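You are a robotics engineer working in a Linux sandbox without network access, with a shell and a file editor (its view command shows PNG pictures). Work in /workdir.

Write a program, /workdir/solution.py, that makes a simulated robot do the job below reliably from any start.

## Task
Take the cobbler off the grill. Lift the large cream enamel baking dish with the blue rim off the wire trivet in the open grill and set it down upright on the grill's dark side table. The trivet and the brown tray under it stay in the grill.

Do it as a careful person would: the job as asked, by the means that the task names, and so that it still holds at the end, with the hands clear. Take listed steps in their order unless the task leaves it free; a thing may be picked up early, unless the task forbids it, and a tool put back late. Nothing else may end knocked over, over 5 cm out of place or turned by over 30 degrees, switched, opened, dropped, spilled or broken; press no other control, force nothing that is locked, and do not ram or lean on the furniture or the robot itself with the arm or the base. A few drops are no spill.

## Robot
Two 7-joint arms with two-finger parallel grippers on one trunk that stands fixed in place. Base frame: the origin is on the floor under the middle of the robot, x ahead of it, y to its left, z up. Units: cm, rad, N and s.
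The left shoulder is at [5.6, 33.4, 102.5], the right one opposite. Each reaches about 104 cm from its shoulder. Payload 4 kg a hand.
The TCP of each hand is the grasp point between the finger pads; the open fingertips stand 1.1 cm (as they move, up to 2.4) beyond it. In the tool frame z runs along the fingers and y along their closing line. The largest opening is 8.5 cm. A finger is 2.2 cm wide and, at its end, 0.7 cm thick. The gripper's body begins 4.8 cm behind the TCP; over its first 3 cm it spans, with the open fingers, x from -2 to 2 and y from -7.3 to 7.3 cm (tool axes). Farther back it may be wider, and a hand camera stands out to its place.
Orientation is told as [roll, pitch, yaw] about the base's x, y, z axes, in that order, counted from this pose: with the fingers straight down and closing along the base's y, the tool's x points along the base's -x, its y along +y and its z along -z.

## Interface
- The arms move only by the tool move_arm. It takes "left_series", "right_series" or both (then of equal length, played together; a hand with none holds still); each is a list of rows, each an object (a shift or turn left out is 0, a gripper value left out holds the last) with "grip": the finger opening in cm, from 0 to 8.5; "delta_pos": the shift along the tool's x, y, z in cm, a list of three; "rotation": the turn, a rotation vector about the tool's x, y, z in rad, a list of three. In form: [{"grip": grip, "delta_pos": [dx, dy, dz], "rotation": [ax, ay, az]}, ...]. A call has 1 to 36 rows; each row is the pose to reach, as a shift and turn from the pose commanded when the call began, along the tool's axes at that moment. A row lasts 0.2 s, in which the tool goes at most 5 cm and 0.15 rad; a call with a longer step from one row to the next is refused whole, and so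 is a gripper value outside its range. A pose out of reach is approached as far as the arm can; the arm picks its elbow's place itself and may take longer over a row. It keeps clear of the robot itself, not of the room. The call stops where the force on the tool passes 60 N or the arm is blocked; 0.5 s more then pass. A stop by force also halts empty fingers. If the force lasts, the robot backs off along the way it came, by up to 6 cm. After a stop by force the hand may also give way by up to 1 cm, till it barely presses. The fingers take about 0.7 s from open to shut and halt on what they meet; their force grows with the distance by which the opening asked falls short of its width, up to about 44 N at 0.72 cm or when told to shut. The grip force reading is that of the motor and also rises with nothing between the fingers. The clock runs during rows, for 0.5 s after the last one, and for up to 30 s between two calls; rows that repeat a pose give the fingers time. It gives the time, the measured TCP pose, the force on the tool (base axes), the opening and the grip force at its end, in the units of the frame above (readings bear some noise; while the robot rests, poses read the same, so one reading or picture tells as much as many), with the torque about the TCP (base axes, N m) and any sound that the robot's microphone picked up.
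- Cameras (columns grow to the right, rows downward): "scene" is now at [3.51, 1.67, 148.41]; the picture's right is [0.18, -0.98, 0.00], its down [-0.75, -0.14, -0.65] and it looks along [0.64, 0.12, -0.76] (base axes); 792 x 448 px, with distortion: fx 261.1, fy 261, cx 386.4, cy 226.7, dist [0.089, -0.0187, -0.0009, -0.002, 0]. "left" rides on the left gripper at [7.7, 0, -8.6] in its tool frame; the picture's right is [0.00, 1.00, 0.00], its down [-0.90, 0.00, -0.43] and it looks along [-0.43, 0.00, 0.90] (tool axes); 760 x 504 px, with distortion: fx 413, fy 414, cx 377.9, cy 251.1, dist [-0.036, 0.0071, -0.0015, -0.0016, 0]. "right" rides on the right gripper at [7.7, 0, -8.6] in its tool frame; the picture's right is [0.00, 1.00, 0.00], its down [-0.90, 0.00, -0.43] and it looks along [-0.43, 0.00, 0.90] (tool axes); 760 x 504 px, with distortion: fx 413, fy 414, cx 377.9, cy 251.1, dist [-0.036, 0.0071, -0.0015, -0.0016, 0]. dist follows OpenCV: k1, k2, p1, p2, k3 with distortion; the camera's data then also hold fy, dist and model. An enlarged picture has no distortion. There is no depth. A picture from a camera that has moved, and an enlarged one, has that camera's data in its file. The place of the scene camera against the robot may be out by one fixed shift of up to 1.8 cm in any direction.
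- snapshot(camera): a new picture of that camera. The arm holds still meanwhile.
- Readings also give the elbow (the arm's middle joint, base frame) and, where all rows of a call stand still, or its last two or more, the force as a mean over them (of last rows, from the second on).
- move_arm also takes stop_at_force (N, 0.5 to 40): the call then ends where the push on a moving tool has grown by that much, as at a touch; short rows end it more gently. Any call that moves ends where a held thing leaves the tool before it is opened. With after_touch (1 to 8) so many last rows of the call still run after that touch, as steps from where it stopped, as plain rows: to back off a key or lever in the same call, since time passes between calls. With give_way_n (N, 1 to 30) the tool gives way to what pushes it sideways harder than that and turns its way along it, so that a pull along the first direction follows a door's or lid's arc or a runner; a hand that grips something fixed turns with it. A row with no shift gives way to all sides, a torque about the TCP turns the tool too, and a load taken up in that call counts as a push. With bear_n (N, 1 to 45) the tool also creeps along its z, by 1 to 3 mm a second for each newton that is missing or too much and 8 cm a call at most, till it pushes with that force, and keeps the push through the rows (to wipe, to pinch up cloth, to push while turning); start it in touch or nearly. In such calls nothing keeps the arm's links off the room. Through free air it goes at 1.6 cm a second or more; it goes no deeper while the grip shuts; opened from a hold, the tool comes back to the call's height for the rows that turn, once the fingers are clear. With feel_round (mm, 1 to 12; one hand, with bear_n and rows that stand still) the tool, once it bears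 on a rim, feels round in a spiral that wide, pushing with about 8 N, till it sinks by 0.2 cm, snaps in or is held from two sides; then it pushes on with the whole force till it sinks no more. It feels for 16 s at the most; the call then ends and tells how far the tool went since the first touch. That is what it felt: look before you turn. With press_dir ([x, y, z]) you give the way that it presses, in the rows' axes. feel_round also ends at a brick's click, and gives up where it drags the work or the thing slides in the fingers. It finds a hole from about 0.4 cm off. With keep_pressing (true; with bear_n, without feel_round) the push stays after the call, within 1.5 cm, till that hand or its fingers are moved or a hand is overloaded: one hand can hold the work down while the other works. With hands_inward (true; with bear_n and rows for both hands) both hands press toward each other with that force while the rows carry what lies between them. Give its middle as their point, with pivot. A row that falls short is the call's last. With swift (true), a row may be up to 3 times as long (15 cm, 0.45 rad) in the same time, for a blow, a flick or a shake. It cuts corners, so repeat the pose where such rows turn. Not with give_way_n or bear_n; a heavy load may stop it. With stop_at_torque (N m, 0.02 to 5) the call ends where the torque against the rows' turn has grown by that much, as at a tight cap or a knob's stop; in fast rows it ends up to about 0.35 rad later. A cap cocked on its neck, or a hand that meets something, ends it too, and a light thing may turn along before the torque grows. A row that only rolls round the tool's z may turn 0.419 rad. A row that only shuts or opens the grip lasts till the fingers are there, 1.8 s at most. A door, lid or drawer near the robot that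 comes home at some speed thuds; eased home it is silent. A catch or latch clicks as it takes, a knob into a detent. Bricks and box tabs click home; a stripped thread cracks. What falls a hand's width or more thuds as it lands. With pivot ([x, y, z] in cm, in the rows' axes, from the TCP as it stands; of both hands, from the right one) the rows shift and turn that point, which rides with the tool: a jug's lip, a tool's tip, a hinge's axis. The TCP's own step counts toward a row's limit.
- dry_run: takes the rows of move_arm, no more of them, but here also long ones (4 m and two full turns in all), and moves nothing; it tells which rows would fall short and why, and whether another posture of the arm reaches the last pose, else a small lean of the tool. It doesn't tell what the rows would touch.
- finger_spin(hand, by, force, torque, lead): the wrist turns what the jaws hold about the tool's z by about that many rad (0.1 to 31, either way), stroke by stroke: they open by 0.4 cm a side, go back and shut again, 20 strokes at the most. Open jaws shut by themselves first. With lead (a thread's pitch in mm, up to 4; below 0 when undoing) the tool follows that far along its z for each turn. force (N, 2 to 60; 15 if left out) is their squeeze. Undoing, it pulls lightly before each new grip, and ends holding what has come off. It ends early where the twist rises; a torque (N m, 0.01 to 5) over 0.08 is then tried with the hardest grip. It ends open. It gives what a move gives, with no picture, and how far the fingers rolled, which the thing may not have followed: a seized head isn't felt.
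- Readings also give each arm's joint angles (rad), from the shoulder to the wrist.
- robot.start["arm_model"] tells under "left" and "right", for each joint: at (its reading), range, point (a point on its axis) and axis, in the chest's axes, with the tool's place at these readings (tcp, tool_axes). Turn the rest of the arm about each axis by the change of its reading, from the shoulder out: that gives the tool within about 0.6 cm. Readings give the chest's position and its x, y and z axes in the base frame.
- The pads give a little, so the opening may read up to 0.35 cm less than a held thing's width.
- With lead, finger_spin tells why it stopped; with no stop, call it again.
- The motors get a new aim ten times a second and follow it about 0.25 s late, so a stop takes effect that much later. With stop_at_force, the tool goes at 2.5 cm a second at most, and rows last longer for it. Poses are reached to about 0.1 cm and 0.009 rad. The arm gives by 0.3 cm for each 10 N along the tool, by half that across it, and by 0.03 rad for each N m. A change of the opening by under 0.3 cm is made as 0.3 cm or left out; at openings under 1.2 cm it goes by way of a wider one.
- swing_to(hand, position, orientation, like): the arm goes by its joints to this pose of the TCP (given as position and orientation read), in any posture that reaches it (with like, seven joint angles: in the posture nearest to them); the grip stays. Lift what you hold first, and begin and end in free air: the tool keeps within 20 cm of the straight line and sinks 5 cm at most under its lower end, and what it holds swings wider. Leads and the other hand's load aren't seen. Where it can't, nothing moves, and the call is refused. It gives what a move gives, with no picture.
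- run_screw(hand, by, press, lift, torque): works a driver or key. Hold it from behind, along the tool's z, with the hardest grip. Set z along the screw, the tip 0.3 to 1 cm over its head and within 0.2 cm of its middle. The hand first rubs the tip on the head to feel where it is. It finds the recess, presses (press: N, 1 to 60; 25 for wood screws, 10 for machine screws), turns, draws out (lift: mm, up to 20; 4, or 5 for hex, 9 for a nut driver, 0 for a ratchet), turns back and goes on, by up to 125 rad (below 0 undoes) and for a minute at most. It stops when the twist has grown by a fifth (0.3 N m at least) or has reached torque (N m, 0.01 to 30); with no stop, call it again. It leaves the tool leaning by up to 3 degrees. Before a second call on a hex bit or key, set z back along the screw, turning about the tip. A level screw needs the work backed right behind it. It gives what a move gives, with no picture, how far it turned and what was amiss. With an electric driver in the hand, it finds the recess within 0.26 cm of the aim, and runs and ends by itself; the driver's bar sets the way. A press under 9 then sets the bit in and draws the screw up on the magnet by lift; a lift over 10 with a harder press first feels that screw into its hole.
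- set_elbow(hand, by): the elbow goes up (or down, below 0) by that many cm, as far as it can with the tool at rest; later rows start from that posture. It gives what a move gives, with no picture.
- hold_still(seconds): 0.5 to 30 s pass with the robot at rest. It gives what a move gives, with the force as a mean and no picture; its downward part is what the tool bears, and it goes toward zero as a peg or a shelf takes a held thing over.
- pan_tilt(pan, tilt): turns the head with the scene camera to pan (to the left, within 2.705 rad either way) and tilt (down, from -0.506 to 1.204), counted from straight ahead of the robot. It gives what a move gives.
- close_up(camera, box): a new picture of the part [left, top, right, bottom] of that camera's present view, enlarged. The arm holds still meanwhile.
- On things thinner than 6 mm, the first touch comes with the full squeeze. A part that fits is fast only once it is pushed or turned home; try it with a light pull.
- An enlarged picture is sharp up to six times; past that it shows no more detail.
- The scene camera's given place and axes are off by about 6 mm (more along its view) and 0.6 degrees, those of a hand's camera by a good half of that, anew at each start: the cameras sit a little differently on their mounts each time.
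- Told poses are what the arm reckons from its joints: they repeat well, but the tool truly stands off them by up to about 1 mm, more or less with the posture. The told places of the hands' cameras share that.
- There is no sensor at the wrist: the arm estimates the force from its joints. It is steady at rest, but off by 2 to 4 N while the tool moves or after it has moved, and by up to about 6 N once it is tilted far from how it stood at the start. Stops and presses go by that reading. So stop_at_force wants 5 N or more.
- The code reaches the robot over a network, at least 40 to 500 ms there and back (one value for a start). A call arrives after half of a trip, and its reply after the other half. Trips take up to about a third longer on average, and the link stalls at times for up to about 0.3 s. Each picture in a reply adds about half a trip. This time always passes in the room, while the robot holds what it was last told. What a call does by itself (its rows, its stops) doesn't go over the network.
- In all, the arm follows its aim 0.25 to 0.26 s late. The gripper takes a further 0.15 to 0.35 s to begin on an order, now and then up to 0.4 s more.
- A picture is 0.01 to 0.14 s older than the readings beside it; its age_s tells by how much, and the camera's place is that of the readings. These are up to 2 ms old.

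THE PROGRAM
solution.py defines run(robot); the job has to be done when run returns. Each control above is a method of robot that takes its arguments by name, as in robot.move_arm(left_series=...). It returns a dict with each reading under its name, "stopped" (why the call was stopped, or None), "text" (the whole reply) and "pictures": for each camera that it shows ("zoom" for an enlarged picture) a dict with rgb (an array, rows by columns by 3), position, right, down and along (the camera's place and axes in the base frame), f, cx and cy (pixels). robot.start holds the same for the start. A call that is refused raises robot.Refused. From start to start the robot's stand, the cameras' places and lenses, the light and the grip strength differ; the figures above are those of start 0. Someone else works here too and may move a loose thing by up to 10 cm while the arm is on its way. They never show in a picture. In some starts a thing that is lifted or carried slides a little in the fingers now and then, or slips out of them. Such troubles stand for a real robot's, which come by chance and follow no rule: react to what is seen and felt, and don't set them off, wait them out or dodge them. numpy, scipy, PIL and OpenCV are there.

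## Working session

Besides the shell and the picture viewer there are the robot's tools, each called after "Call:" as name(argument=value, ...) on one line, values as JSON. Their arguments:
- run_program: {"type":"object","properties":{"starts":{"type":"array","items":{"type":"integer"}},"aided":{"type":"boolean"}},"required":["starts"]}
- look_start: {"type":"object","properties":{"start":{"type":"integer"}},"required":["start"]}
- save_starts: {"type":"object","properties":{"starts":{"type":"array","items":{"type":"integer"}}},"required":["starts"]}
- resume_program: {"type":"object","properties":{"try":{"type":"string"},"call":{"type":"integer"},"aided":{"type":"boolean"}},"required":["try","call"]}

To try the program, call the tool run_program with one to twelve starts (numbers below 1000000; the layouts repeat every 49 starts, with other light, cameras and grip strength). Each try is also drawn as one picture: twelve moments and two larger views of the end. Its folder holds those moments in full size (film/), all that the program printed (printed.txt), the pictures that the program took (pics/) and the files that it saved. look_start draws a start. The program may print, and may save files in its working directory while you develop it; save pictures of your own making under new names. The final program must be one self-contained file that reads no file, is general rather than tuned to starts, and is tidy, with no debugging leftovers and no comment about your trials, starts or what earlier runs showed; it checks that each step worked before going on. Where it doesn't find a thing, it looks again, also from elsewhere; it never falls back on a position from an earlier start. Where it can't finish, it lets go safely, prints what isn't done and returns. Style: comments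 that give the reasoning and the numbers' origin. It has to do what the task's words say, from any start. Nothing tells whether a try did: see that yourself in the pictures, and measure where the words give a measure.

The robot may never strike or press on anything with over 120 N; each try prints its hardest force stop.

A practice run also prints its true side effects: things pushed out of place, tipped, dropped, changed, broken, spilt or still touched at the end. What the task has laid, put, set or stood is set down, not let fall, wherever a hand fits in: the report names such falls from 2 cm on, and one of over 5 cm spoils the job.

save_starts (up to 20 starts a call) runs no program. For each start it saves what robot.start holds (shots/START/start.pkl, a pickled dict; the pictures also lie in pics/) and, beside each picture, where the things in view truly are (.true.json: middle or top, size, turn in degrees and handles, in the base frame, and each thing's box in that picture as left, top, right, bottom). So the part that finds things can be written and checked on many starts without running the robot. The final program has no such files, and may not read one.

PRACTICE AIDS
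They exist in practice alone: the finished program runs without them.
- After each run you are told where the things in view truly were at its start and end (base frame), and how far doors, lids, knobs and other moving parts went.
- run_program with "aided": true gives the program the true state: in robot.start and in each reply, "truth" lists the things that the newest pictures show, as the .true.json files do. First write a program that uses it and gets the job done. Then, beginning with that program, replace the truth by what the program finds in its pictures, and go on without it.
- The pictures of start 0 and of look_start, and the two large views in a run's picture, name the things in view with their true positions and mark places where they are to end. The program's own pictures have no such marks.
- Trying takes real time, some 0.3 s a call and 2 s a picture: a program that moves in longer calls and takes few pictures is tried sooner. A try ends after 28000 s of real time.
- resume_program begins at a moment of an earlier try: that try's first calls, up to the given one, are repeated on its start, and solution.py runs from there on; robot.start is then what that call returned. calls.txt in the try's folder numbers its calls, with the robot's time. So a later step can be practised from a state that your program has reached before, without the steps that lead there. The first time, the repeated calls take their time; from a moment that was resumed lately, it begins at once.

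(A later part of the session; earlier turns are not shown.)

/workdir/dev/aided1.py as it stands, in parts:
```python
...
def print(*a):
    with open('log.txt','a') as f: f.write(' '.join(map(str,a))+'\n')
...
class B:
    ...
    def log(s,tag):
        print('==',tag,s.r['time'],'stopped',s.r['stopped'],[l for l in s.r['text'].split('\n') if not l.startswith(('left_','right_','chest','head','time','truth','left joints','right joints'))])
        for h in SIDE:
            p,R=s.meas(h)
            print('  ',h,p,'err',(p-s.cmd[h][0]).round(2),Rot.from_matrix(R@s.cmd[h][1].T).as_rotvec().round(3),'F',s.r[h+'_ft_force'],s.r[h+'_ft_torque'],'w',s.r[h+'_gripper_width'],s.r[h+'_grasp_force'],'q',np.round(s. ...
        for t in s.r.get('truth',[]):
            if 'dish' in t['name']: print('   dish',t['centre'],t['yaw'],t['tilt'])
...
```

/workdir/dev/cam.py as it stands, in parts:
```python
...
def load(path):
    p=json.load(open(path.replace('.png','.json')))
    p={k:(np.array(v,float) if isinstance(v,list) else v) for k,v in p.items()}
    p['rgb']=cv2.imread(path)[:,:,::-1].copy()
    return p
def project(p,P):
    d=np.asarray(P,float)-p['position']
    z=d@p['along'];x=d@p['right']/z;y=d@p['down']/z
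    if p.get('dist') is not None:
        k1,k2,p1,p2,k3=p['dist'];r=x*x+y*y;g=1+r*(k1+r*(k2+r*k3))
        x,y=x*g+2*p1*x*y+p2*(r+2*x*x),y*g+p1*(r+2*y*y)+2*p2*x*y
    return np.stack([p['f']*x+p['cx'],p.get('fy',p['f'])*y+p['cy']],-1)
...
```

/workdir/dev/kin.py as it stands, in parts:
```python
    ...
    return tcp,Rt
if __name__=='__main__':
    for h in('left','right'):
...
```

Call:
run_program(starts=[4,5,6,7,8,9,10,11,12,48], aided=true)

```text
start 4: the program ran to its end; ended at 64 s after 36 calls; force stops 0; side effects: none; picture: runs/008_start4/film.png
truly, at the start (base frame, cm): large enamel baking dish middle [70.5, 27.8, 96.1], turned -90.0 degrees; grill side table top [70.0, -31.0, 88.5], turned -90.0 degrees; igniter button middle [45.0, 60.0, 81.2], slid to -0.0 (shut 0.0, open 0.6); main burner knob middle [43.6, -9.4, 84.8], turned to 0.0 degrees (shut 0.0, open 160.0); side table bolt middle [49.6, -24.1, 83.2], slid to -0.0 (shut 0.0, open 8.6); middle burner knob middle [43.3, -2.9, 79.5], turned to 0.0 degrees (shut 0.0, open 160.0); folding side table middle [70.2, -31.1, 86.4], turned to 0.2 degrees (shut 88.0, open 0.0); cast-iron grate middle [70.5, 47.0, 88.2], turned -90.0 degrees
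truly, at the end (base frame, cm): large enamel baking dish middle [70.1, -31.0, 92.0], turned -90.0 degrees; grill side table top [70.0, -31.0, 88.5], turned -90.0 degrees; cast-iron grate middle [70.5, 8.6, 88.2], turned -90.0 degrees; main burner knob middle [43.6, -9.4, 84.8], turned to 0.0 degrees (shut 0.0, open 160.0); side table bolt middle [49.6, -24.1, 83.2], slid to 0.0 (shut 0.0, open 8.6); folding side table middle [70.2, -31.1, 86.4], turned to 0.2 degrees (shut 88.0, open 0.0); middle burner knob middle [43.3, -2.9, 79.5], turned to 0.0 degrees (shut 0.0, open 160.0); roasting trivet middle [70.5, 27.8, 90.9], turned -90.0 degrees; heat-shield tray middle [70.5, 27.8, 89.6], turned -90.0 degrees; gas hose middle [59.8, -22.8, 61.3]
truly, parts that move: igniter button slides from 0 (shut) to 6 (open) mm: -0 at the start, -0 to -0 on the way, -0 at the end; main burner knob turns from 0 (shut) to 160 (open) degrees: 0 at the start, 0 to 0 on the way, 0 at the end; side table bolt slides from 0 (shut) to 86 (open) mm: -0 at the start, -0 to -0 on the way, 0 at the end; middle burner knob turns from 0 (shut) to 160 (open) degrees: 0 at the start, 0 to 0 on the way, 0 at the end; folding side table turns from 88 (shut) to 0 (open) degrees: 0.2 at the start, 0.2 to 0.2 on the way, 0.2 at the end; grease drawer slides from 0 (shut) to 240 (open) mm: 0 at the start, 0 to 0 on the way, 0 at the end; grill lid turns from 0 (shut) to 88 (open) degrees: 88 at the start, 88 to 88 on the way, 88 at the end; gas regulator switch turns from 0 (shut) to 90 (open) degrees: 0 at the start, 0 to 0 on the way, 0 at the end

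start 5: the program ran to its end; ended at 66 s after 36 calls; force stops 0; side effects: none; picture: runs/008_start5/film.png
truly, at the start (base frame, cm): large enamel baking dish middle [75.5, 32.8, 96.1], turned -90.0 degrees; grill side table top [75.0, -26.0, 88.5], turned -90.0 degrees; main burner knob middle [48.6, -4.4, 84.8], turned to 0.0 degrees (shut 0.0, open 160.0); side table bolt middle [54.6, -19.1, 83.2], slid to -0.0 (shut 0.0, open 8.6); igniter button middle [50.0, 65.0, 81.2], slid to -0.0 (shut 0.0, open 0.6)
truly, at the end (base frame, cm): large enamel baking dish middle [75.1, -26.1, 92.0], turned -90.0 degrees; grill side table top [75.0, -26.0, 88.5], turned -90.0 degrees; cast-iron grate middle [75.5, 13.6, 88.2], turned -90.0 degrees; main burner knob middle [48.6, -4.4, 84.8], turned to 0.0 degrees (shut 0.0, open 160.0); side table bolt middle [54.6, -19.1, 83.2], slid to 0.0 (shut 0.0, open 8.6); folding side table middle [75.2, -26.1, 86.4], turned to 0.2 degrees (shut 88.0, open 0.0); middle burner knob middle [48.3, 2.1, 79.5], turned to 0.0 degrees (shut 0.0, open 160.0); roasting trivet middle [75.5, 32.8, 90.9], turned -90.0 degrees; heat-shield tray middle [75.5, 32.8, 89.6], turned -90.0 degrees; gas hose middle [64.8, -17.8, 61.3]
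truly, parts that move: main burner knob turns from 0 (shut) to 160 (open) degrees: 0 at the start, 0 to 0 on the way, 0 at the end; side table bolt slides from 0 (shut) to 86 (open) mm: -0 at the start, -0 to -0 on the way, 0 at the end; igniter button slides from 0 (shut) to 6 (open) mm: -0 at the start, -0 to -0 on the way, -0 at the end; middle burner knob turns from 0 (shut) to 160 (open) degrees: 0 at the start, 0 to 0 on the way, 0 at the end; folding side table turns from 88 (shut) to 0 (open) degrees: 0.2 at the start, 0.2 to 0.2 on the way, 0.2 at the end; grease drawer slides from 0 (shut) to 240 (open) mm: 0 at the start, 0 to 0 on the way, 0 at the end; grill lid turns from 0 (shut) to 88 (open) degrees: 88 at the start, 88 to 88 on the way, 88 at the end; gas regulator switch turns from 0 (shut) to 90 (open) degrees: 0 at the start, 0 to 0 on the way, 0 at the end

start 6: the program ran to its end; ended at 59 s after 36 calls; force stops 0; side effects: none; picture: runs/008_start6/film.png
truly, at the start (base frame, cm): large enamel baking dish middle [70.5, 22.8, 96.1], turned -90.0 degrees; grill side table top [70.0, -36.0, 88.5], turned -90.0 degrees; main burner knob middle [43.6, -14.4, 84.8], turned to 0.0 degrees (shut 0.0, open 160.0); igniter button middle [45.0, 55.0, 81.2], slid to -0.0 (shut 0.0, open 0.6); side table bolt middle [49.6, -29.1, 83.2], slid to -0.0 (shut 0.0, open 8.6); middle burner knob middle [43.3, -7.9, 79.5], turned to 0.0 degrees (shut 0.0, open 160.0); folding side table middle [70.2, -36.1, 86.4], turned to 0.2 degrees (shut 88.0, open 0.0)
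truly, at the end (base frame, cm): large enamel baking dish middle [69.9, -36.2, 92.0], turned -90.0 degrees; grill side table top [70.0, -36.0, 88.5], turned -90.0 degrees; cast-iron grate middle [70.5, 3.6, 88.2], turned -90.0 degrees; main burner knob middle [43.6, -14.4, 84.8], turned to 0.0 degrees (shut 0.0, open 160.0); side table bolt middle [49.6, -29.1, 83.2], slid to 0.0 (shut 0.0, open 8.6); folding side table middle [70.2, -36.1, 86.4], turned to 0.2 degrees (shut 88.0, open 0.0); middle burner knob middle [43.3, -7.9, 79.5], turned to 0.0 degrees (shut 0.0, open 160.0); roasting trivet middle [70.5, 22.8, 90.9], turned -90.0 degrees; heat-shield tray middle [70.5, 22.8, 89.6], turned -90.0 degrees
truly, parts that move: main burner knob turns from 0 (shut) to 160 (open) degrees: 0 at the start, 0 to 0 on the way, 0 at the end; igniter button slides from 0 (shut) to 6 (open) mm: -0 at the start, -0 to -0 on the way, -0 at the end; side table bolt slides from 0 (shut) to 86 (open) mm: -0 at the start, -0 to -0 on the way, 0 at the end; middle burner knob turns from 0 (shut) to 160 (open) degrees: 0 at the start, 0 to 0 on the way, 0 at the end; folding side table turns from 88 (shut) to 0 (open) degrees: 0.2 at the start, 0.2 to 0.2 on the way, 0.2 at the end; grease drawer slides from 0 (shut) to 240 (open) mm: 0 at the start, 0 to 0 on the way, 0 at the end; grill lid turns from 0 (shut) to 88 (open) degrees: 88 at the start, 88 to 88 on the way, 88 at the end; gas regulator switch turns from 0 (shut) to 90 (open) degrees: 0 at the start, 0 to 0 on the way, 0 at the end

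start 7: the program ran to its end; ended at 62 s after 36 calls; force stops 0; side effects: none; picture: runs/008_start7/film.png
truly, at the start (base frame, cm): large enamel baking dish middle [65.5, 27.8, 96.1], turned -90.0 degrees; grill side table top [65.0, -31.0, 88.5], turned -90.0 degrees; igniter button middle [40.0, 60.0, 81.2], slid to -0.0 (shut 0.0, open 0.6); main burner knob middle [38.7, -9.4, 84.8], turned to 0.0 degrees (shut 0.0, open 160.0); side table bolt middle [44.6, -24.1, 83.2], slid to -0.0 (shut 0.0, open 8.6); middle burner knob middle [38.3, -2.9, 79.5], turned to 0.0 degrees (shut 0.0, open 160.0); cast-iron grate middle [65.5, 47.0, 88.2], turned -90.0 degrees
truly, at the end (base frame, cm): large enamel baking dish middle [65.0, -31.0, 92.0], turned -90.0 degrees; grill side table top [65.0, -31.0, 88.5], turned -90.0 degrees; cast-iron grate middle [65.5, 8.6, 88.2], turned -90.0 degrees; main burner knob middle [38.7, -9.4, 84.8], turned to 0.0 degrees (shut 0.0, open 160.0); side table bolt middle [44.6, -24.1, 83.2], slid to 0.01 (shut 0.0, open 8.6); folding side table middle [65.2, -31.1, 86.4], turned to 0.2 degrees (shut 88.0, open 0.0); middle burner knob middle [38.3, -2.9, 79.5], turned to 0.0 degrees (shut 0.0, open 160.0); roasting trivet middle [65.5, 27.8, 90.9], turned -90.0 degrees; heat-shield tray middle [65.5, 27.8, 89.6], turned -90.0 degrees; gas hose middle [54.9, -22.8, 61.3]
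truly, parts that move: igniter button slides from 0 (shut) to 6 (open) mm: -0 at the start, -0 to -0 on the way, -0 at the end; main burner knob turns from 0 (shut) to 160 (open) degrees: 0 at the start, 0 to 0 on the way, 0 at the end; side table bolt slides from 0 (shut) to 86 (open) mm: -0 at the start, -0 to 0.1 on the way, 0.1 at the end; middle burner knob turns from 0 (shut) to 160 (open) degrees: 0 at the start, 0 to 0 on the way, 0 at the end; folding side table turns from 88 (shut) to 0 (open) degrees: 0.2 at the start, 0.2 to 0.2 on the way, 0.2 at the end; grease drawer slides from 0 (shut) to 240 (open) mm: 0 at the start, 0 to 0 on the way, 0 at the end; grill lid turns from 0 (shut) to 88 (open) degrees: 88 at the start, 88 to 88 on the way, 88 at the end; gas regulator switch turns from 0 (shut) to 90 (open) degrees: 0 at the start, 0 to 0 on the way, 0 at the end

start 8: the program ran to its end; ended at 60 s after 36 calls; force stops 0; side effects: none; picture: runs/008_start8/film.png
truly, at the start (base frame, cm): large enamel baking dish middle [70.5, 32.8, 96.1], turned -90.0 degrees; grill side table top [70.0, -26.0, 88.5], turned -90.0 degrees; igniter button middle [45.0, 65.0, 81.2], slid to -0.0 (shut 0.0, open 0.6); main burner knob middle [43.6, -4.4, 84.8], turned to 0.0 degrees (shut 0.0, open 160.0); side table bolt middle [49.6, -19.1, 83.2], slid to -0.0 (shut 0.0, open 8.6); middle burner knob middle [43.3, 2.1, 79.5], turned to 0.0 degrees (shut 0.0, open 160.0)
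truly, at the end (base frame, cm): large enamel baking dish middle [70.1, -25.8, 92.0], turned -90.0 degrees; grill side table top [70.0, -26.0, 88.5], turned -90.0 degrees; cast-iron grate middle [70.5, 13.6, 88.2], turned -90.0 degrees; main burner knob middle [43.6, -4.4, 84.8], turned to 0.0 degrees (shut 0.0, open 160.0); side table bolt middle [49.6, -19.1, 83.2], slid to 0.0 (shut 0.0, open 8.6); folding side table middle [70.2, -26.1, 86.4], turned to 0.2 degrees (shut 88.0, open 0.0); middle burner knob middle [43.3, 2.1, 79.5], turned to 0.0 degrees (shut 0.0, open 160.0); roasting trivet middle [70.5, 32.8, 90.9], turned -90.0 degrees; heat-shield tray middle [70.5, 32.8, 89.6], turned -90.0 degrees; gas hose middle [59.8, -17.8, 61.3]
truly, parts that move: igniter button slides from 0 (shut) to 6 (open) mm: -0 at the start, -0 to -0 on the way, -0 at the end; main burner knob turns from 0 (shut) to 160 (open) degrees: 0 at the start, 0 to 0 on the way, 0 at the end; side table bolt slides from 0 (shut) to 86 (open) mm: -0 at the start, -0 to -0 on the way, 0 at the end; middle burner knob turns from 0 (shut) to 160 (open) degrees: 0 at the start, 0 to 0 on the way, 0 at the end; folding side table turns from 88 (shut) to 0 (open) degrees: 0.2 at the start, 0.2 to 0.2 on the way, 0.2 at the end; grease drawer slides from 0 (shut) to 240 (open) mm: 0 at the start, 0 to 0 on the way, 0 at the end; grill lid turns from 0 (shut) to 88 (open) degrees: 88 at the start, 88 to 88 on the way, 88 at the end; gas regulator switch turns from 0 (shut) to 90 (open) degrees: 0 at the start, 0 to 0 on the way, 0 at the end

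start 9: the program ran to its end; ended at 61 s after 36 calls; force stops 0; side effects: none; picture: runs/008_start9/film.png
truly, at the start (base frame, cm): large enamel baking dish middle [70.5, 27.8, 96.1], turned -90.0 degrees; grill side table top [70.0, -31.0, 88.5], turned -90.0 degrees; main burner knob middle [43.6, -9.4, 84.8], turned to 0.0 degrees (shut 0.0, open 160.0); side table bolt middle [49.6, -24.1, 83.2], slid to -0.0 (shut 0.0, open 8.6); igniter button middle [45.0, 60.0, 81.2], slid to -0.0 (shut 0.0, open 0.6); middle burner knob middle [43.3, -2.9, 79.5], turned to 0.0 degrees (shut 0.0, open 160.0); folding side table middle [70.2, -31.1, 86.4], turned to 0.2 degrees (shut 88.0, open 0.0)
truly, at the end (base frame, cm): large enamel baking dish middle [70.0, -30.9, 92.0], turned -90.0 degrees; grill side table top [70.0, -31.0, 88.5], turned -90.0 degrees; cast-iron grate middle [70.5, 8.6, 88.2], turned -90.0 degrees; main burner knob middle [43.6, -9.4, 84.8], turned to 0.0 degrees (shut 0.0, open 160.0); side table bolt middle [49.6, -24.1, 83.2], slid to 0.0 (shut 0.0, open 8.6); folding side table middle [70.2, -31.1, 86.4], turned to 0.2 degrees (shut 88.0, open 0.0); middle burner knob middle [43.3, -2.9, 79.5], turned to 0.0 degrees (shut 0.0, open 160.0); roasting trivet middle [70.5, 27.8, 90.9], turned -90.0 degrees; heat-shield tray middle [70.5, 27.8, 89.6], turned -90.0 degrees; gas hose middle [59.8, -22.8, 61.3]
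truly, parts that move: main burner knob turns from 0 (shut) to 160 (open) degrees: 0 at the start, 0 to 0 on the way, 0 at the end; side table bolt slides from 0 (shut) to 86 (open) mm: -0 at the start, -0 to -0 on the way, 0 at the end; igniter button slides from 0 (shut) to 6 (open) mm: -0 at the start, -0 to -0 on the way, -0 at the end; middle burner knob turns from 0 (shut) to 160 (open) degrees: 0 at the start, 0 to 0 on the way, 0 at the end; folding side table turns from 88 (shut) to 0 (open) degrees: 0.2 at the start, 0.2 to 0.2 on the way, 0.2 at the end; grease drawer slides from 0 (shut) to 240 (open) mm: 0 at the start, 0 to 0 on the way, 0 at the end; grill lid turns from 0 (shut) to 88 (open) degrees: 88 at the start, 88 to 88 on the way, 88 at the end; gas regulator switch turns from 0 (shut) to 90 (open) degrees: 0 at the start, 0 to 0 on the way, 0 at the end

start 10: the program ran to its end; ended at 62 s after 36 calls; force stops 0; side effects: none; picture: runs/008_start10/film.png
truly, at the start (base frame, cm): large enamel baking dish middle [75.5, 32.8, 96.1], turned -90.0 degrees; grill side table top [75.0, -26.0, 88.5], turned -90.0 degrees; main burner knob middle [48.6, -4.4, 84.8], turned to 0.0 degrees (shut 0.0, open 160.0); side table bolt middle [54.6, -19.1, 83.2], slid to -0.0 (shut 0.0, open 8.6); igniter button middle [50.0, 65.0, 81.2], slid to -0.0 (shut 0.0, open 0.6); middle burner knob middle [48.3, 2.1, 79.5], turned to 0.0 degrees (shut 0.0, open 160.0); folding side table middle [75.2, -26.1, 86.4], turned to 0.2 degrees (shut 88.0, open 0.0)
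truly, at the end (base frame, cm): large enamel baking dish middle [75.1, -26.7, 92.0], turned -90.0 degrees; grill side table top [75.0, -26.0, 88.5], turned -90.0 degrees; cast-iron grate middle [75.5, 13.6, 88.2], turned -90.0 degrees; main burner knob middle [48.6, -4.4, 84.8], turned to 0.0 degrees (shut 0.0, open 160.0); side table bolt middle [54.6, -19.1, 83.2], slid to 0.0 (shut 0.0, open 8.6); folding side table middle [75.2, -26.1, 86.4], turned to 0.2 degrees (shut 88.0, open 0.0); middle burner knob middle [48.3, 2.1, 79.5], turned to 0.0 degrees (shut 0.0, open 160.0); roasting trivet middle [75.5, 32.8, 90.9], turned -90.0 degrees; heat-shield tray middle [75.5, 32.8, 89.6], turned -90.0 degrees
truly, parts that move: main burner knob turns from 0 (shut) to 160 (open) degrees: 0 at the start, 0 to 0 on the way, 0 at the end; side table bolt slides from 0 (shut) to 86 (open) mm: -0 at the start, -0 to -0 on the way, 0 at the end; igniter button slides from 0 (shut) to 6 (open) mm: -0 at the start, -0 to -0 on the way, -0 at the end; middle burner knob turns from 0 (shut) to 160 (open) degrees: 0 at the start, 0 to 0 on the way, 0 at the end; folding side table turns from 88 (shut) to 0 (open) degrees: 0.2 at the start, 0.2 to 0.2 on the way, 0.2 at the end; grease drawer slides from 0 (shut) to 240 (open) mm: 0 at the start, 0 to 0 on the way, 0 at the end; grill lid turns from 0 (shut) to 88 (open) degrees: 88 at the start, 88 to 88 on the way, 88 at the end; gas regulator switch turns from 0 (shut) to 90 (open) degrees: 0 at the start, 0 to 0 on the way, 0 at the end

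start 11: the program ran to its end; ended at 72 s after 36 calls; force stops 0; side effects: none; picture: runs/008_start11/film.png
truly, at the start (base frame, cm): large enamel baking dish middle [70.5, 22.8, 96.1], turned -90.0 degrees; grill side table top [70.0, -36.0, 88.5], turned -90.0 degrees; main burner knob middle [43.6, -14.4, 84.8], turned to 0.0 degrees (shut 0.0, open 160.0); side table bolt middle [49.6, -29.1, 83.2], slid to -0.0 (shut 0.0, open 8.6); igniter button middle [45.0, 55.0, 81.2], slid to -0.0 (shut 0.0, open 0.6); middle burner knob middle [43.3, -7.9, 79.5], turned to 0.0 degrees (shut 0.0, open 160.0); folding side table middle [70.2, -36.1, 86.4], turned to 0.2 degrees (shut 88.0, open 0.0)
truly, at the end (base frame, cm): large enamel baking dish middle [70.0, -35.9, 92.0], turned -90.0 degrees; grill side table top [70.0, -36.0, 88.5], turned -90.0 degrees; cast-iron grate middle [70.5, 3.6, 88.2], turned -90.0 degrees; main burner knob middle [43.6, -14.4, 84.8], turned to 0.0 degrees (shut 0.0, open 160.0); side table bolt middle [49.6, -29.1, 83.2], slid to 0.01 (shut 0.0, open 8.6); folding side table middle [70.2, -36.1, 86.4], turned to 0.2 degrees (shut 88.0, open 0.0); middle burner knob middle [43.3, -7.9, 79.5], turned to 0.0 degrees (shut 0.0, open 160.0); roasting trivet middle [70.5, 22.8, 90.9], turned -90.0 degrees; heat-shield tray middle [70.5, 22.8, 89.6], turned -90.0 degrees; gas hose middle [59.8, -27.8, 61.3]
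truly, parts that move: main burner knob turns from 0 (shut) to 160 (open) degrees: 0 at the start, 0 to 0 on the way, 0 at the end; side table bolt slides from 0 (shut) to 86 (open) mm: -0 at the start, -0 to 0.1 on the way, 0.1 at the end; igniter button slides from 0 (shut) to 6 (open) mm: -0 at the start, -0 to -0 on the way, -0 at the end; middle burner knob turns from 0 (shut) to 160 (open) degrees: 0 at the start, 0 to 0 on the way, 0 at the end; folding side table turns from 88 (shut) to 0 (open) degrees: 0.2 at the start, 0.2 to 0.2 on the way, 0.2 at the end; grease drawer slides from 0 (shut) to 240 (open) mm: 0 at the start, 0 to 0 on the way, 0 at the end; grill lid turns from 0 (shut) to 88 (open) degrees: 88 at the start, 88 to 88 on the way, 88 at the end; gas regulator switch turns from 0 (shut) to 90 (open) degrees: 0 at the start, 0 to 0 on the way, 0 at the end

start 12: the program ran to its end; ended at 73 s after 36 calls; force stops 0; side effects: none; picture: runs/008_start12/film.png
truly, at the start (base frame, cm): large enamel baking dish middle [65.5, 27.8, 96.1], turned -90.0 degrees; grill side table top [65.0, -31.0, 88.5], turned -90.0 degrees; main burner knob middle [38.6, -9.4, 84.8], turned to 0.0 degrees (shut 0.0, open 160.0); side table bolt middle [44.6, -24.1, 83.2], slid to -0.0 (shut 0.0, open 8.6); igniter button middle [40.0, 60.0, 81.2], slid to -0.0 (shut 0.0, open 0.6); middle burner knob middle [38.3, -2.9, 79.5], turned to 0.0 degrees (shut 0.0, open 160.0)
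truly, at the end (base frame, cm): large enamel baking dish middle [65.0, -30.9, 92.0], turned -90.0 degrees; grill side table top [65.0, -31.0, 88.5], turned -90.0 degrees; cast-iron grate middle [65.5, 8.6, 88.2], turned -90.0 degrees; main burner knob middle [38.6, -9.4, 84.8], turned to 0.0 degrees (shut 0.0, open 160.0); side table bolt middle [44.6, -24.1, 83.2], slid to 0.0 (shut 0.0, open 8.6); folding side table middle [65.2, -31.1, 86.4], turned to 0.2 degrees (shut 88.0, open 0.0); middle burner knob middle [38.3, -2.9, 79.5], turned to 0.0 degrees (shut 0.0, open 160.0); roasting trivet middle [65.5, 27.8, 90.9], turned -90.0 degrees; heat-shield tray middle [65.5, 27.8, 89.6], turned -90.0 degrees; gas hose middle [54.8, -22.8, 61.3]
truly, parts that move: main burner knob turns from 0 (shut) to 160 (open) degrees: 0 at the start, 0 to 0 on the way, 0 at the end; side table bolt slides from 0 (shut) to 86 (open) mm: -0 at the start, -0 to -0 on the way, 0 at the end; igniter button slides from 0 (shut) to 6 (open) mm: -0 at the start, -0 to -0 on the way, -0 at the end; middle burner knob turns from 0 (shut) to 160 (open) degrees: 0 at the start, 0 to 0 on the way, 0 at the end; folding side table turns from 88 (shut) to 0 (open) degrees: 0.2 at the start, 0.2 to 0.2 on the way, 0.2 at the end; grease drawer slides from 0 (shut) to 240 (open) mm: 0 at the start, 0 to 0 on the way, 0 at the end; grill lid turns from 0 (shut) to 88 (open) degrees: 88 at the start, 88 to 88 on the way, 88 at the end; gas regulator switch turns from 0 (shut) to 90 (open) degrees: 0 at the start, 0 to 0 on the way, 0 at the end

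start 48: the program ran to its end; ended at 56 s after 36 calls; force stops 0; side effects: none; picture: runs/008_start48/film.png
truly, at the start (base frame, cm): large enamel baking dish middle [70.5, 27.8, 96.1], turned -90.0 degrees; grill side table top [70.0, -31.0, 88.5], turned -90.0 degrees; main burner knob middle [43.7, -9.4, 84.8], turned to 0.0 degrees (shut 0.0, open 160.0); side table bolt middle [49.6, -24.1, 83.2], slid to -0.0 (shut 0.0, open 8.6); middle burner knob middle [43.3, -2.9, 79.5], turned to 0.0 degrees (shut 0.0, open 160.0); roasting trivet middle [70.5, 27.8, 90.9], turned -90.0 degrees; cast-iron grate middle [70.5, 8.6, 88.2], turned -90.0 degrees; heat-shield tray middle [70.5, 27.8, 89.6], turned -90.0 degrees; folding side table middle [70.2, -31.1, 86.4], turned to 0.2 degrees (shut 88.0, open 0.0)
truly, at the end (base frame, cm): large enamel baking dish middle [70.1, -31.2, 92.0], turned -90.0 degrees; grill side table top [70.0, -31.0, 88.5], turned -90.0 degrees; cast-iron grate middle [70.5, 8.6, 88.2], turned -90.0 degrees; main burner knob middle [43.7, -9.4, 84.8], turned to 0.0 degrees (shut 0.0, open 160.0); side table bolt middle [49.6, -24.1, 83.2], slid to 0.0 (shut 0.0, open 8.6); folding side table middle [70.2, -31.1, 86.4], turned to 0.2 degrees (shut 88.0, open 0.0); middle burner knob middle [43.3, -2.9, 79.5], turned to 0.0 degrees (shut 0.0, open 160.0); roasting trivet middle [70.5, 27.8, 90.9], turned -90.0 degrees; heat-shield tray middle [70.5, 27.8, 89.6], turned -90.0 degrees
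truly, parts that move: main burner knob turns from 0 (shut) to 160 (open) degrees: 0 at the start, 0 to 0 on the way, 0 at the end; side table bolt slides from 0 (shut) to 86 (open) mm: -0 at the start, -0 to -0 on the way, 0 at the end; middle burner knob turns from 0 (shut) to 160 (open) degrees: 0 at the start, 0 to 0 on the way, 0 at the end; folding side table turns from 88 (shut) to 0 (open) degrees: 0.2 at the start, 0.2 to 0.2 on the way, 0.2 at the end; igniter button slides from 0 (shut) to 6 (open) mm: -0 at the start, -0 to -0 on the way, -0 at the end; grease drawer slides from 0 (shut) to 240 (open) mm: 0 at the start, 0 to 0 on the way, 0 at the end; grill lid turns from 0 (shut) to 88 (open) degrees: 88 at the start, 88 to 88 on the way, 88 at the end; gas regulator switch turns from 0 (shut) to 90 (open) degrees: 0 at the start, 0 to 0 on the way, 0 at the end
```

```bash
cd /workdir; cat > dev/summ.py <<'E'
import sys,re,os,numpy as np
for d in sys.argv[1:]:
    f=d+'/log.txt' if os.path.exists(d+'/log.txt') else d+'/printed.txt'
    rows=[]
    for blk in open(f).read().split('== ')[1:]:
        L=blk.split('\n');tag=L[0].split()[0]
        def parse(l):
            g=re.findall(r'\[([^\]]*)\]',l);v=[np.array(x.replace(',',' ').split(),float) for x in g]
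            w=re.search(r' w (\S+) (\S+)',l);return v[0],v[1],v[3],float(w[1]),float(w[2])
        a,b=parse(L[1]),parse(L[2]);m=re.search(r'dish \[([^\]]*)\] (\S+) (\S+)',blk)
        c=np.array(m[1].split(','),float) if m else None
        rows.append((tag,a,b,c,m and m[3],L[0]))
    print(d,'dish before:',{tuple(r[3].tolist()) for r in rows if r[0] in('swing','move') and r[3] is not None and r[3][2]>95},'grip',[r[1][4] for r in rows if r[0]=='shut'])
    print('   rel y,z:',' '.join('%s(%.1f,%.1f)'%(r[0][:2],*(r[3]-(r[1][0]+r[2][0])/2+[0,0,3.05])[1:]) for r in rows if r[0] in('lift','carry','lower','hold') and r[3] is not None))
    print('   Fz:',' '.join('%s(%.0f,%.0f)'%(r[0][:2],r[1][2][2],r[2][2][2]) for r in rows if r[0] in('shut','lift','carry','lower','hold','open')),' maxFy',max(abs(r[1][2][1]-r[2][2][1])/2 for r in rows).round(1),[r[5][:80] for r in rows if 'None []' not in r[5] and r[0]!='touch'])
E
python3 dev/summ.py runs/007_* runs/008_*
```

```text
runs/007_start1 dish before: {(70.5, 22.8, 96.1)} grip [28.4]
   rel y,z: li(-0.0,-0.1) li(-0.1,-0.1) ca(0.1,-0.1) ca(-0.0,-0.1) ca(-0.0,-0.1) ca(-0.0,-0.1) lo(-0.0,-0.1) ho(-0.0,-0.1)
   Fz: sh(1,2) li(-11,-9) li(-13,-8) ca(-10,-8) ca(-10,-8) ca(-12,-7) ca(-11,-8) lo(-11,-7) ho(-7,-5) op(-2,2)  maxFy 1.9 []
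runs/007_start2 dish before: {(65.5, 27.8, 96.1)} grip [41.8]
   rel y,z: li(0.0,-0.0) li(0.0,-0.1) ca(-0.2,-0.2) ca(-0.2,-0.2) ca(-0.3,-0.3) ca(-0.3,-0.3) lo(-0.3,-0.3) ho(-0.3,-0.3)
   Fz: sh(0,-1) li(-11,-13) li(-10,-12) ca(-10,-11) ca(-9,-10) ca(-10,-11) ca(-11,-11) lo(-9,-9) ho(-9,-11) op(-0,0)  maxFy 5.7 []
runs/007_start3 dish before: {(70.5, 32.8, 96.1)} grip [24.8]
   rel y,z: li(-0.0,-0.0) li(0.1,-0.0) ca(0.0,-0.0) ca(-0.0,-0.0) ca(0.0,-0.1) ca(0.0,-0.0) lo(0.0,-0.1) ho(0.0,-0.0)
   Fz: sh(1,-1) li(-10,-13) li(-11,-12) ca(-9,-12) ca(-8,-12) ca(-9,-12) ca(-8,-12) lo(-7,-12) ho(-5,-10) op(0,-2)  maxFy 2.9 []
runs/008_start10 dish before: {(75.5, 32.8, 96.1)} grip [44.6]
   rel y,z: li(-0.1,-0.1) li(-0.0,-0.1) ca(-0.3,-0.2) ca(-0.3,-0.2) ca(-0.3,-0.2) ca(-0.4,-0.2) lo(-0.4,-0.2) ho(-0.4,-0.2)
   Fz: sh(1,0) li(-9,-11) li(-10,-10) ca(-8,-12) ca(-9,-11) ca(-9,-12) ca(-9,-10) lo(-9,-11) ho(-6,-10) op(-0,-2)  maxFy 3.0 []
runs/008_start11 dish before: {(70.5, 22.8, 96.1)} grip [36.6]
   rel y,z: li(-0.0,-0.0) li(-0.0,-0.1) ca(-0.0,-0.1) ca(0.0,-0.1) ca(-0.1,-0.1) ca(-0.1,-0.1) lo(-0.1,-0.1) ho(-0.0,-0.0)
   Fz: sh(3,-1) li(-8,-10) li(-8,-11) ca(-9,-12) ca(-8,-12) ca(-8,-11) ca(-9,-11) lo(-8,-10) ho(-4,-7) op(0,-2)  maxFy 2.8 []
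runs/008_start12 dish before: {(65.5, 27.8, 96.1)} grip [27.0]
   rel y,z: li(-0.0,-0.0) li(0.0,-0.1) ca(0.1,-0.1) ca(-0.0,-0.0) ca(-0.0,-0.0) ca(-0.0,-0.0) lo(0.0,-0.1) ho(0.0,-0.0)
   Fz: sh(2,1) li(-6,-11) li(-7,-12) ca(-7,-10) ca(-7,-11) ca(-7,-9) ca(-7,-9) lo(-7,-8) ho(-4,-3) op(4,0)  maxFy 5.4 []
runs/008_start4 dish before: {(70.5, 27.8, 96.1)} grip [32.2]
   rel y,z: li(-0.0,-0.1) li(0.0,-0.1) ca(0.0,-0.0) ca(-0.0,-0.0) ca(0.0,-0.1) ca(0.1,-0.0) lo(0.0,-0.1) ho(-0.0,-0.0)
   Fz: sh(2,1) li(-10,-9) li(-9,-10) ca(-8,-8) ca(-8,-9) ca(-8,-9) ca(-7,-10) lo(-8,-9) ho(-5,-5) op(1,0)  maxFy 1.9 []
runs/008_start48 dish before: {(70.5, 27.8, 96.1)} grip [25.9]
   rel y,z: li(0.0,-0.1) li(0.0,-0.1) ca(0.0,-0.1) ca(-0.1,-0.3) ca(-0.2,-0.2) ca(0.0,-0.4) lo(0.1,-0.5) ho(0.1,-0.5)
   Fz: sh(2,1) li(-9,-8) li(-10,-10) ca(-9,-11) ca(-8,-11) ca(-9,-11) ca(-8,-10) lo(-9,-11) ho(-7,-9) op(0,-2)  maxFy 6.5 []
runs/008_start5 dish before: {(75.5, 32.8, 96.1)} grip [40.3]
   rel y,z: li(0.0,-0.1) li(0.2,-0.2) ca(0.1,-0.4) ca(0.1,-0.4) ca(0.1,-0.4) ca(0.1,-0.5) lo(0.1,-0.5) ho(0.1,-0.4)
   Fz: sh(-1,-1) li(-14,-12) li(-13,-8) ca(-11,-8) ca(-12,-10) ca(-11,-9) ca(-12,-10) lo(-12,-11) ho(-10,-8) op(-2,-1)  maxFy 5.5 []
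runs/008_start6 dish before: {(70.5, 22.8, 96.1)} grip [22.6]
   rel y,z: li(-0.1,-0.1) li(-0.0,-0.1) ca(-0.0,-0.1) ca(0.1,-0.2) ca(0.3,-0.4) ca(0.0,-0.6) lo(0.0,-0.6) ho(0.1,-0.6)
   Fz: sh(2,-1) li(-9,-10) li(-8,-13) ca(-8,-13) ca(-7,-12) ca(-8,-13) ca(-7,-13) lo(-8,-12) ho(-4,-11) op(2,-4)  maxFy 5.6 []
runs/008_start7 dish before: {(65.5, 27.8, 96.1)} grip [40.8]
   rel y,z: li(0.0,-0.1) li(0.0,-0.1) ca(-0.0,-0.1) ca(0.1,-0.1) ca(0.0,-0.1) ca(-0.0,-0.1) lo(-0.0,-0.1) ho(0.0,-0.1)
   Fz: sh(3,-0) li(-10,-11) li(-10,-13) ca(-8,-11) ca(-9,-11) ca(-9,-11) ca(-9,-12) lo(-10,-11) ho(-5,-8) op(1,-2)  maxFy 3.6 []
runs/008_start8 dish before: {(70.5, 32.8, 96.1)} grip [32.2]
   rel y,z: li(0.0,-0.0) li(0.0,0.0) ca(-0.0,0.0) ca(-0.0,0.0) ca(-0.1,-0.1) ca(0.3,-0.2) lo(0.3,-0.4) ho(0.3,-0.4)
   Fz: sh(2,-1) li(-9,-10) li(-11,-12) ca(-10,-13) ca(-9,-11) ca(-10,-10) ca(-9,-11) lo(-9,-10) ho(-9,-10) op(0,-2)  maxFy 3.7 []
runs/008_start9 dish before: {(70.5, 27.8, 96.1)} grip [42.7]
   rel y,z: li(0.0,-0.1) li(-0.0,-0.1) ca(0.0,-0.1) ca(-0.0,-0.1) ca(-0.0,-0.1) ca(0.0,-0.1) lo(0.1,-0.1) ho(0.1,-0.1)
   Fz: sh(2,-2) li(-11,-10) li(-10,-13) ca(-9,-10) ca(-8,-11) ca(-10,-11) ca(-10,-11) lo(-9,-11) ho(-7,-8) op(-1,-2)  maxFy 3.6 []
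```

```bash
cd /workdir; cat > dev/calib_dish.py <<'E'
import sys,glob,json,pickle;sys.path.insert(0,'dev')
from cam import *
from scipy.spatial.transform import Rotation as Rot
from scipy.optimize import least_squares
from scipy.ndimage import gaussian_filter1d
def rim(a,b,r,n=24):
    P=[];N=[]
    t=(np.arange(n//3)+.5)/(n//3)*np.pi/2
    k=(np.arange(n//3)+.5)/(n//3); k2=(np.arange(n//2)+.5)/(n//2)
    q=np.r_[np.c_[np.full(len(k2),b),k2*(a-r)],np.c_[b-r+r*np.cos(t),a-r+r*np.sin(t)],np.c_[(1-k)*(b-r),np.full(len(k),a)]]
    m=np.r_[np.tile([1,0],(len(k2),1)),np.c_[np.cos(t),np.sin(t)],np.tile([0,1],(len(k),1))]
    for s in([1,1],[-1,1],[-1,-1],[1,-1]): P.append(q*s);N.append(m*s)
    P=np.vstack(P);N=np.vstack(N);z=np.zeros((len(P),1))
    return np.c_[P,z],np.c_[N,z]
def sil(p,P,N,rho,sign=-1):
    T=np.cross(N,[0,0,1.]);v=P-p['position'];m=np.cross(T,v);m/=np.linalg.norm(m,axis=1)[:,None]
    m*=np.sign((m*N).sum(1))[:,None]*sign
    u=project(p,P+rho*m);t=project(p,P+rho*m+.1*T)-u;n=np.c_[-t[:,1],t[:,0]];n/=np.linalg.norm(n,axis=1)[:,None]
    n*=np.sign((n*(project(p,P+(rho+.1)*m)-u)).sum(1))[:,None]
    return u,n,np.linalg.norm(v,axis=1)
def edges(p,u,n,d,reach):
    im=p['rgb'].astype(np.float32);g=(im[...,0]+im[...,1])/2-.7*im[...,2]
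    s=np.linspace(-1,1,81)[None]*(reach*p['f']/d)[:,None]
    q=(u[:,None]+s[...,None]*n[:,None]).astype(np.float32)
    pr=cv2.remap(cv2.GaussianBlur(g,(0,0),.8),q[...,0],q[...,1],cv2.INTER_CUBIC,borderMode=cv2.BORDER_REPLICATE)
    gr=gaussian_filter1d(pr,1.5,axis=1,order=1,mode='nearest');k=gr.argmax(1);i=np.arange(len(k))
    ok=(k>2)&(k<78)&(pr[i,np.minimum(k+15,80)]-pr[i,np.maximum(k-15,0)]>25)
    return q[i,k],ok
def adj(p,e):
    R=Rot.from_rotvec(e[3:]).as_matrix();B=np.c_[p['right'],p['down'],p['along']];q=dict(p)
    q['position']=p['position']+B@e[:3];B=B@R;q['right'],q['down'],q['along']=B.T;return q
def truth(d):
    i=int(d.split('start')[1])%49
    t={x['name']:x for x in json.load(open(f'shots/{i}/pics/000_scene.true.json'))['things']}
    return np.array(t['large enamel baking dish']['centre']),np.array(t['grill side table']['top'])
if __name__=='__main__':
    sets=[]
    for d in sorted(glob.glob('runs/00[78]_*')):
        c=truth(d)[0]
        for h in('left','right'):
            fs=sorted(glob.glob(f'{d}/pics/*_{h}.png'))[1+(h=='right'):][:3]
            sets.append((d,h,c,[load(f) for f in fs]))
    m=np.array([13.9,8.8,3.5,99.2,.4]);E=np.zeros((len(sets),6))
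    for reach in(1.2,.7,.5,.4):
        obs=[]
        for (d,h,c,ps),e in zip(sets,E):
            P,N=rim(*m[:3]);P=P+[c[0],c[1],m[3]];o=[]
            for p in ps:
                p2=adj(p,e);u,n,dd=sil(p2,P,N,m[4]);q,ok=edges(p,u,n,dd,reach);ok&=u[:,1]<.6*p['rgb'].shape[0]+40*(p is ps[0])
                u2,n2,dd=sil(p2,P,N,m[4],1);q2,ok2=edges(p,u2,n2,dd,reach);ok2&=(N[:,1]*(1 if h=='left' else -1)>.95)&(u2[:,1]<.55*p['rgb'].shape[0])
                o.append((q,n,ok,q2,n2,ok2))
            obs.append(o)
        def res1(m,e,k):
            d,h,c,ps=sets[k];P,N=rim(*m[:3]);P=P+[c[0],c[1],m[3]];r=[e/[.3,.3,.3,.005,.005,.005]*1.]
            for p,(q,n,ok,q2,n2,ok2) in zip(ps,obs[k]):
                p2=adj(p,e);r.append(((sil(p2,P,N,m[4])[0]-q)*n).sum(1)[ok]);r.append(((sil(p2,P,N,m[4],1)[0]-q2)*n2).sum(1)[ok2])
            return np.concatenate(r)
        from scipy.sparse import lil_matrix
        L=[len(res1(m,E[k],k)) for k in range(len(sets))];S=lil_matrix((sum(L),5+6*len(sets)));S[:,:5]=1
        for k in range(len(sets)): S[sum(L[:k]):sum(L[:k+1]),5+6*k:11+6*k]=1
        r=least_squares(lambda x:np.concatenate([res1(x[:5],x[5+6*k:11+6*k],k) for k in range(len(sets))]),np.r_[m,E.ravel()],jac_sparsity=S,loss='soft_l1',f_scale=1.,x_scale='jac',max_nfev=25)
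        m=r.x[:5];E=r.x[5:].reshape(-1,6);print(reach,m.round(3),np.median(abs(r.fun)))
    print('mean',E.mean(0).round(3),'sd',E.std(0).round(4));print(abs(E).max(0).round(3))
    pickle.dump({(s[0],s[1]):e for s,e in zip(sets,E)},open('dev/camerr.pkl','wb'))
    d,h,c,ps=sets[0];P,N=rim(*m[:3]);P=P+[c[0],c[1],m[3]];ims=[]
    for p in ps[:2]:
        im=cv2.resize(p['rgb'][:,:,::-1],None,fx=2.5,fy=2.5,interpolation=cv2.INTER_CUBIC)
        for sg in(-1,1):
            for u in sil(adj(p,E[0]),P,N,m[4],sg)[0]: cv2.circle(im,tuple(int(v) for v in(u+.5)*2.5),1,(0,0,255),-1)
        ims.append(im[200:1150,750:1600])
    cv2.imwrite('dev/a.png',np.hstack(ims))
E
time python3 dev/calib_dish.py
```

```text
1.2 [13.882  9.058  4.336 98.844  0.259] 0.4105320867802327
0.7 [13.857  9.071  4.279 98.82   0.264] 0.3560170159672864
0.5 [13.864  9.074  4.279 98.819  0.267] 0.36602929686662355
0.4 [13.86   9.073  4.273 98.818  0.267] 0.374805777014385
mean [ 0.037 -0.085  0.266 -0.002 -0.    -0.   ] sd [0.3168 0.2022 0.3352 0.0039 0.0045 0.0034]
[0.742 0.5   0.908 0.007 0.01  0.009]
real	0m18.195s
user	0m17.980s
sys	0m0.364s
```

View /workdir/dev/a.png

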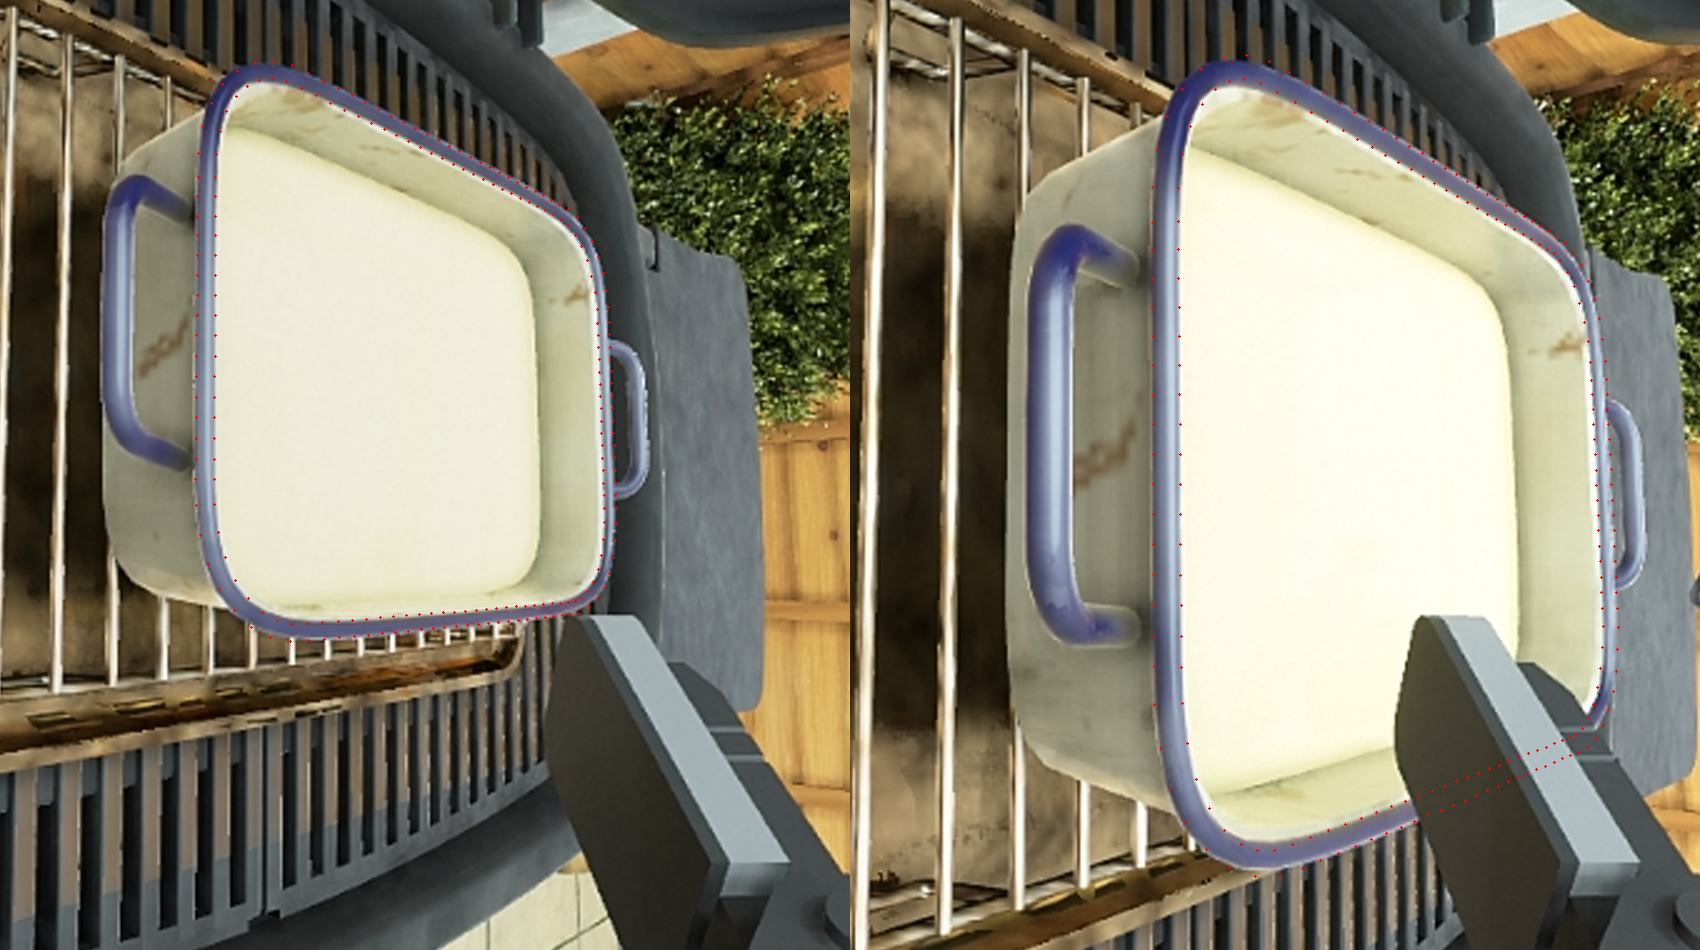

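```bash
cd /workdir; python3 - <<'E'
import sys,glob;sys.path.insert(0,'dev')
from cam import *
rows=[]
for d in sorted(glob.glob('runs/008_*'))[:8]:
    r=[]
    for h in('left','right'):
        fs=sorted(glob.glob(f'{d}/pics/*_{h}.png'))[1+(h=='right'):][:3]
        for f in (fs[0],fs[2]):
            p=load(f);H,W=p['rgb'].shape[:2]
            x,y=np.meshgrid(np.linspace(-.75,.75,480),np.linspace(.06,.56,160))
            uv=project(p,p['position']+x[...,None]*p['right']+y[...,None]*p['down']+p['along']).astype(np.float32)
            r.append(cv2.remap(p['rgb'][:,:,::-1].copy(),uv[...,0],uv[...,1],cv2.INTER_LINEAR))
    print(d,W,H,p['f'])
    rows.append(np.hstack(r))
cv2.imwrite('dev/a.png',np.vstack(rows))
E
python3 - <<'E'
import pickle,numpy as np
from scipy.spatial.transform import Rotation as Rot
for i in range(0,49,6):
    s=pickle.load(open(f'/workdir/shots/{i}/start.pkl','rb'))
    for h in('left',):
        p=s['pictures'][h];R=Rot.from_euler('xyz',s[h+'_orientation']).as_matrix()@np.diag([-1.,1,-1])
        print(i,(R.T@(p['position']-s[h+'_position'])).round(2),(R.T@p['along']).round(3),p['f'],p['rgb'].shape,s['pictures']['scene']['f'],s['pictures']['scene']['rgb'].shape)
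E
```

```text
runs/008_start10 760 504 413.0
runs/008_start11 760 504 413.0
runs/008_start12 760 504 413.0
runs/008_start4 760 504 413.0
runs/008_start48 760 504 413.0
runs/008_start5 760 504 413.0
runs/008_start6 760 504 413.0
runs/008_start7 760 504 413.0
0 [ 7.74  0.16 -8.59] [-0.431 -0.     0.902] 413.0 (504, 760, 3) 261.1 (448, 792, 3)
6 [ 7.73 -0.16 -8.59] [-0.432 -0.     0.902] 413.0 (504, 760, 3) 260.4 (448, 792, 3)
12 [ 7.64 -0.11 -8.59] [-0.43   0.001  0.903] 413.0 (504, 760, 3) 347.9 (448, 792, 3)
18 [ 7.75  0.09 -8.56] [-0.431  0.     0.902] 413.0 (504, 760, 3) 274.7 (448, 792, 3)
24 [ 7.54  0.05 -8.58] [-0.432  0.     0.902] 413.0 (504, 760, 3) 277.1 (448, 792, 3)
30 [ 7.79  0.02 -8.56] [-0.43  -0.001  0.903] 413.0 (504, 760, 3) 303.4 (448, 792, 3)
36 [ 7.63  0.13 -8.59] [-0.431 -0.     0.903] 413.0 (504, 760, 3) 328.8 (448, 792, 3)
42 [ 7.66 -0.12 -8.61] [-0.43  -0.002  0.903] 413.0 (504, 760, 3) 359.8 (448, 792, 3)
48 [ 7.74 -0.16 -8.57] [-0.43  -0.     0.903] 413.0 (504, 760, 3) 323.3 (448, 792, 3)
```

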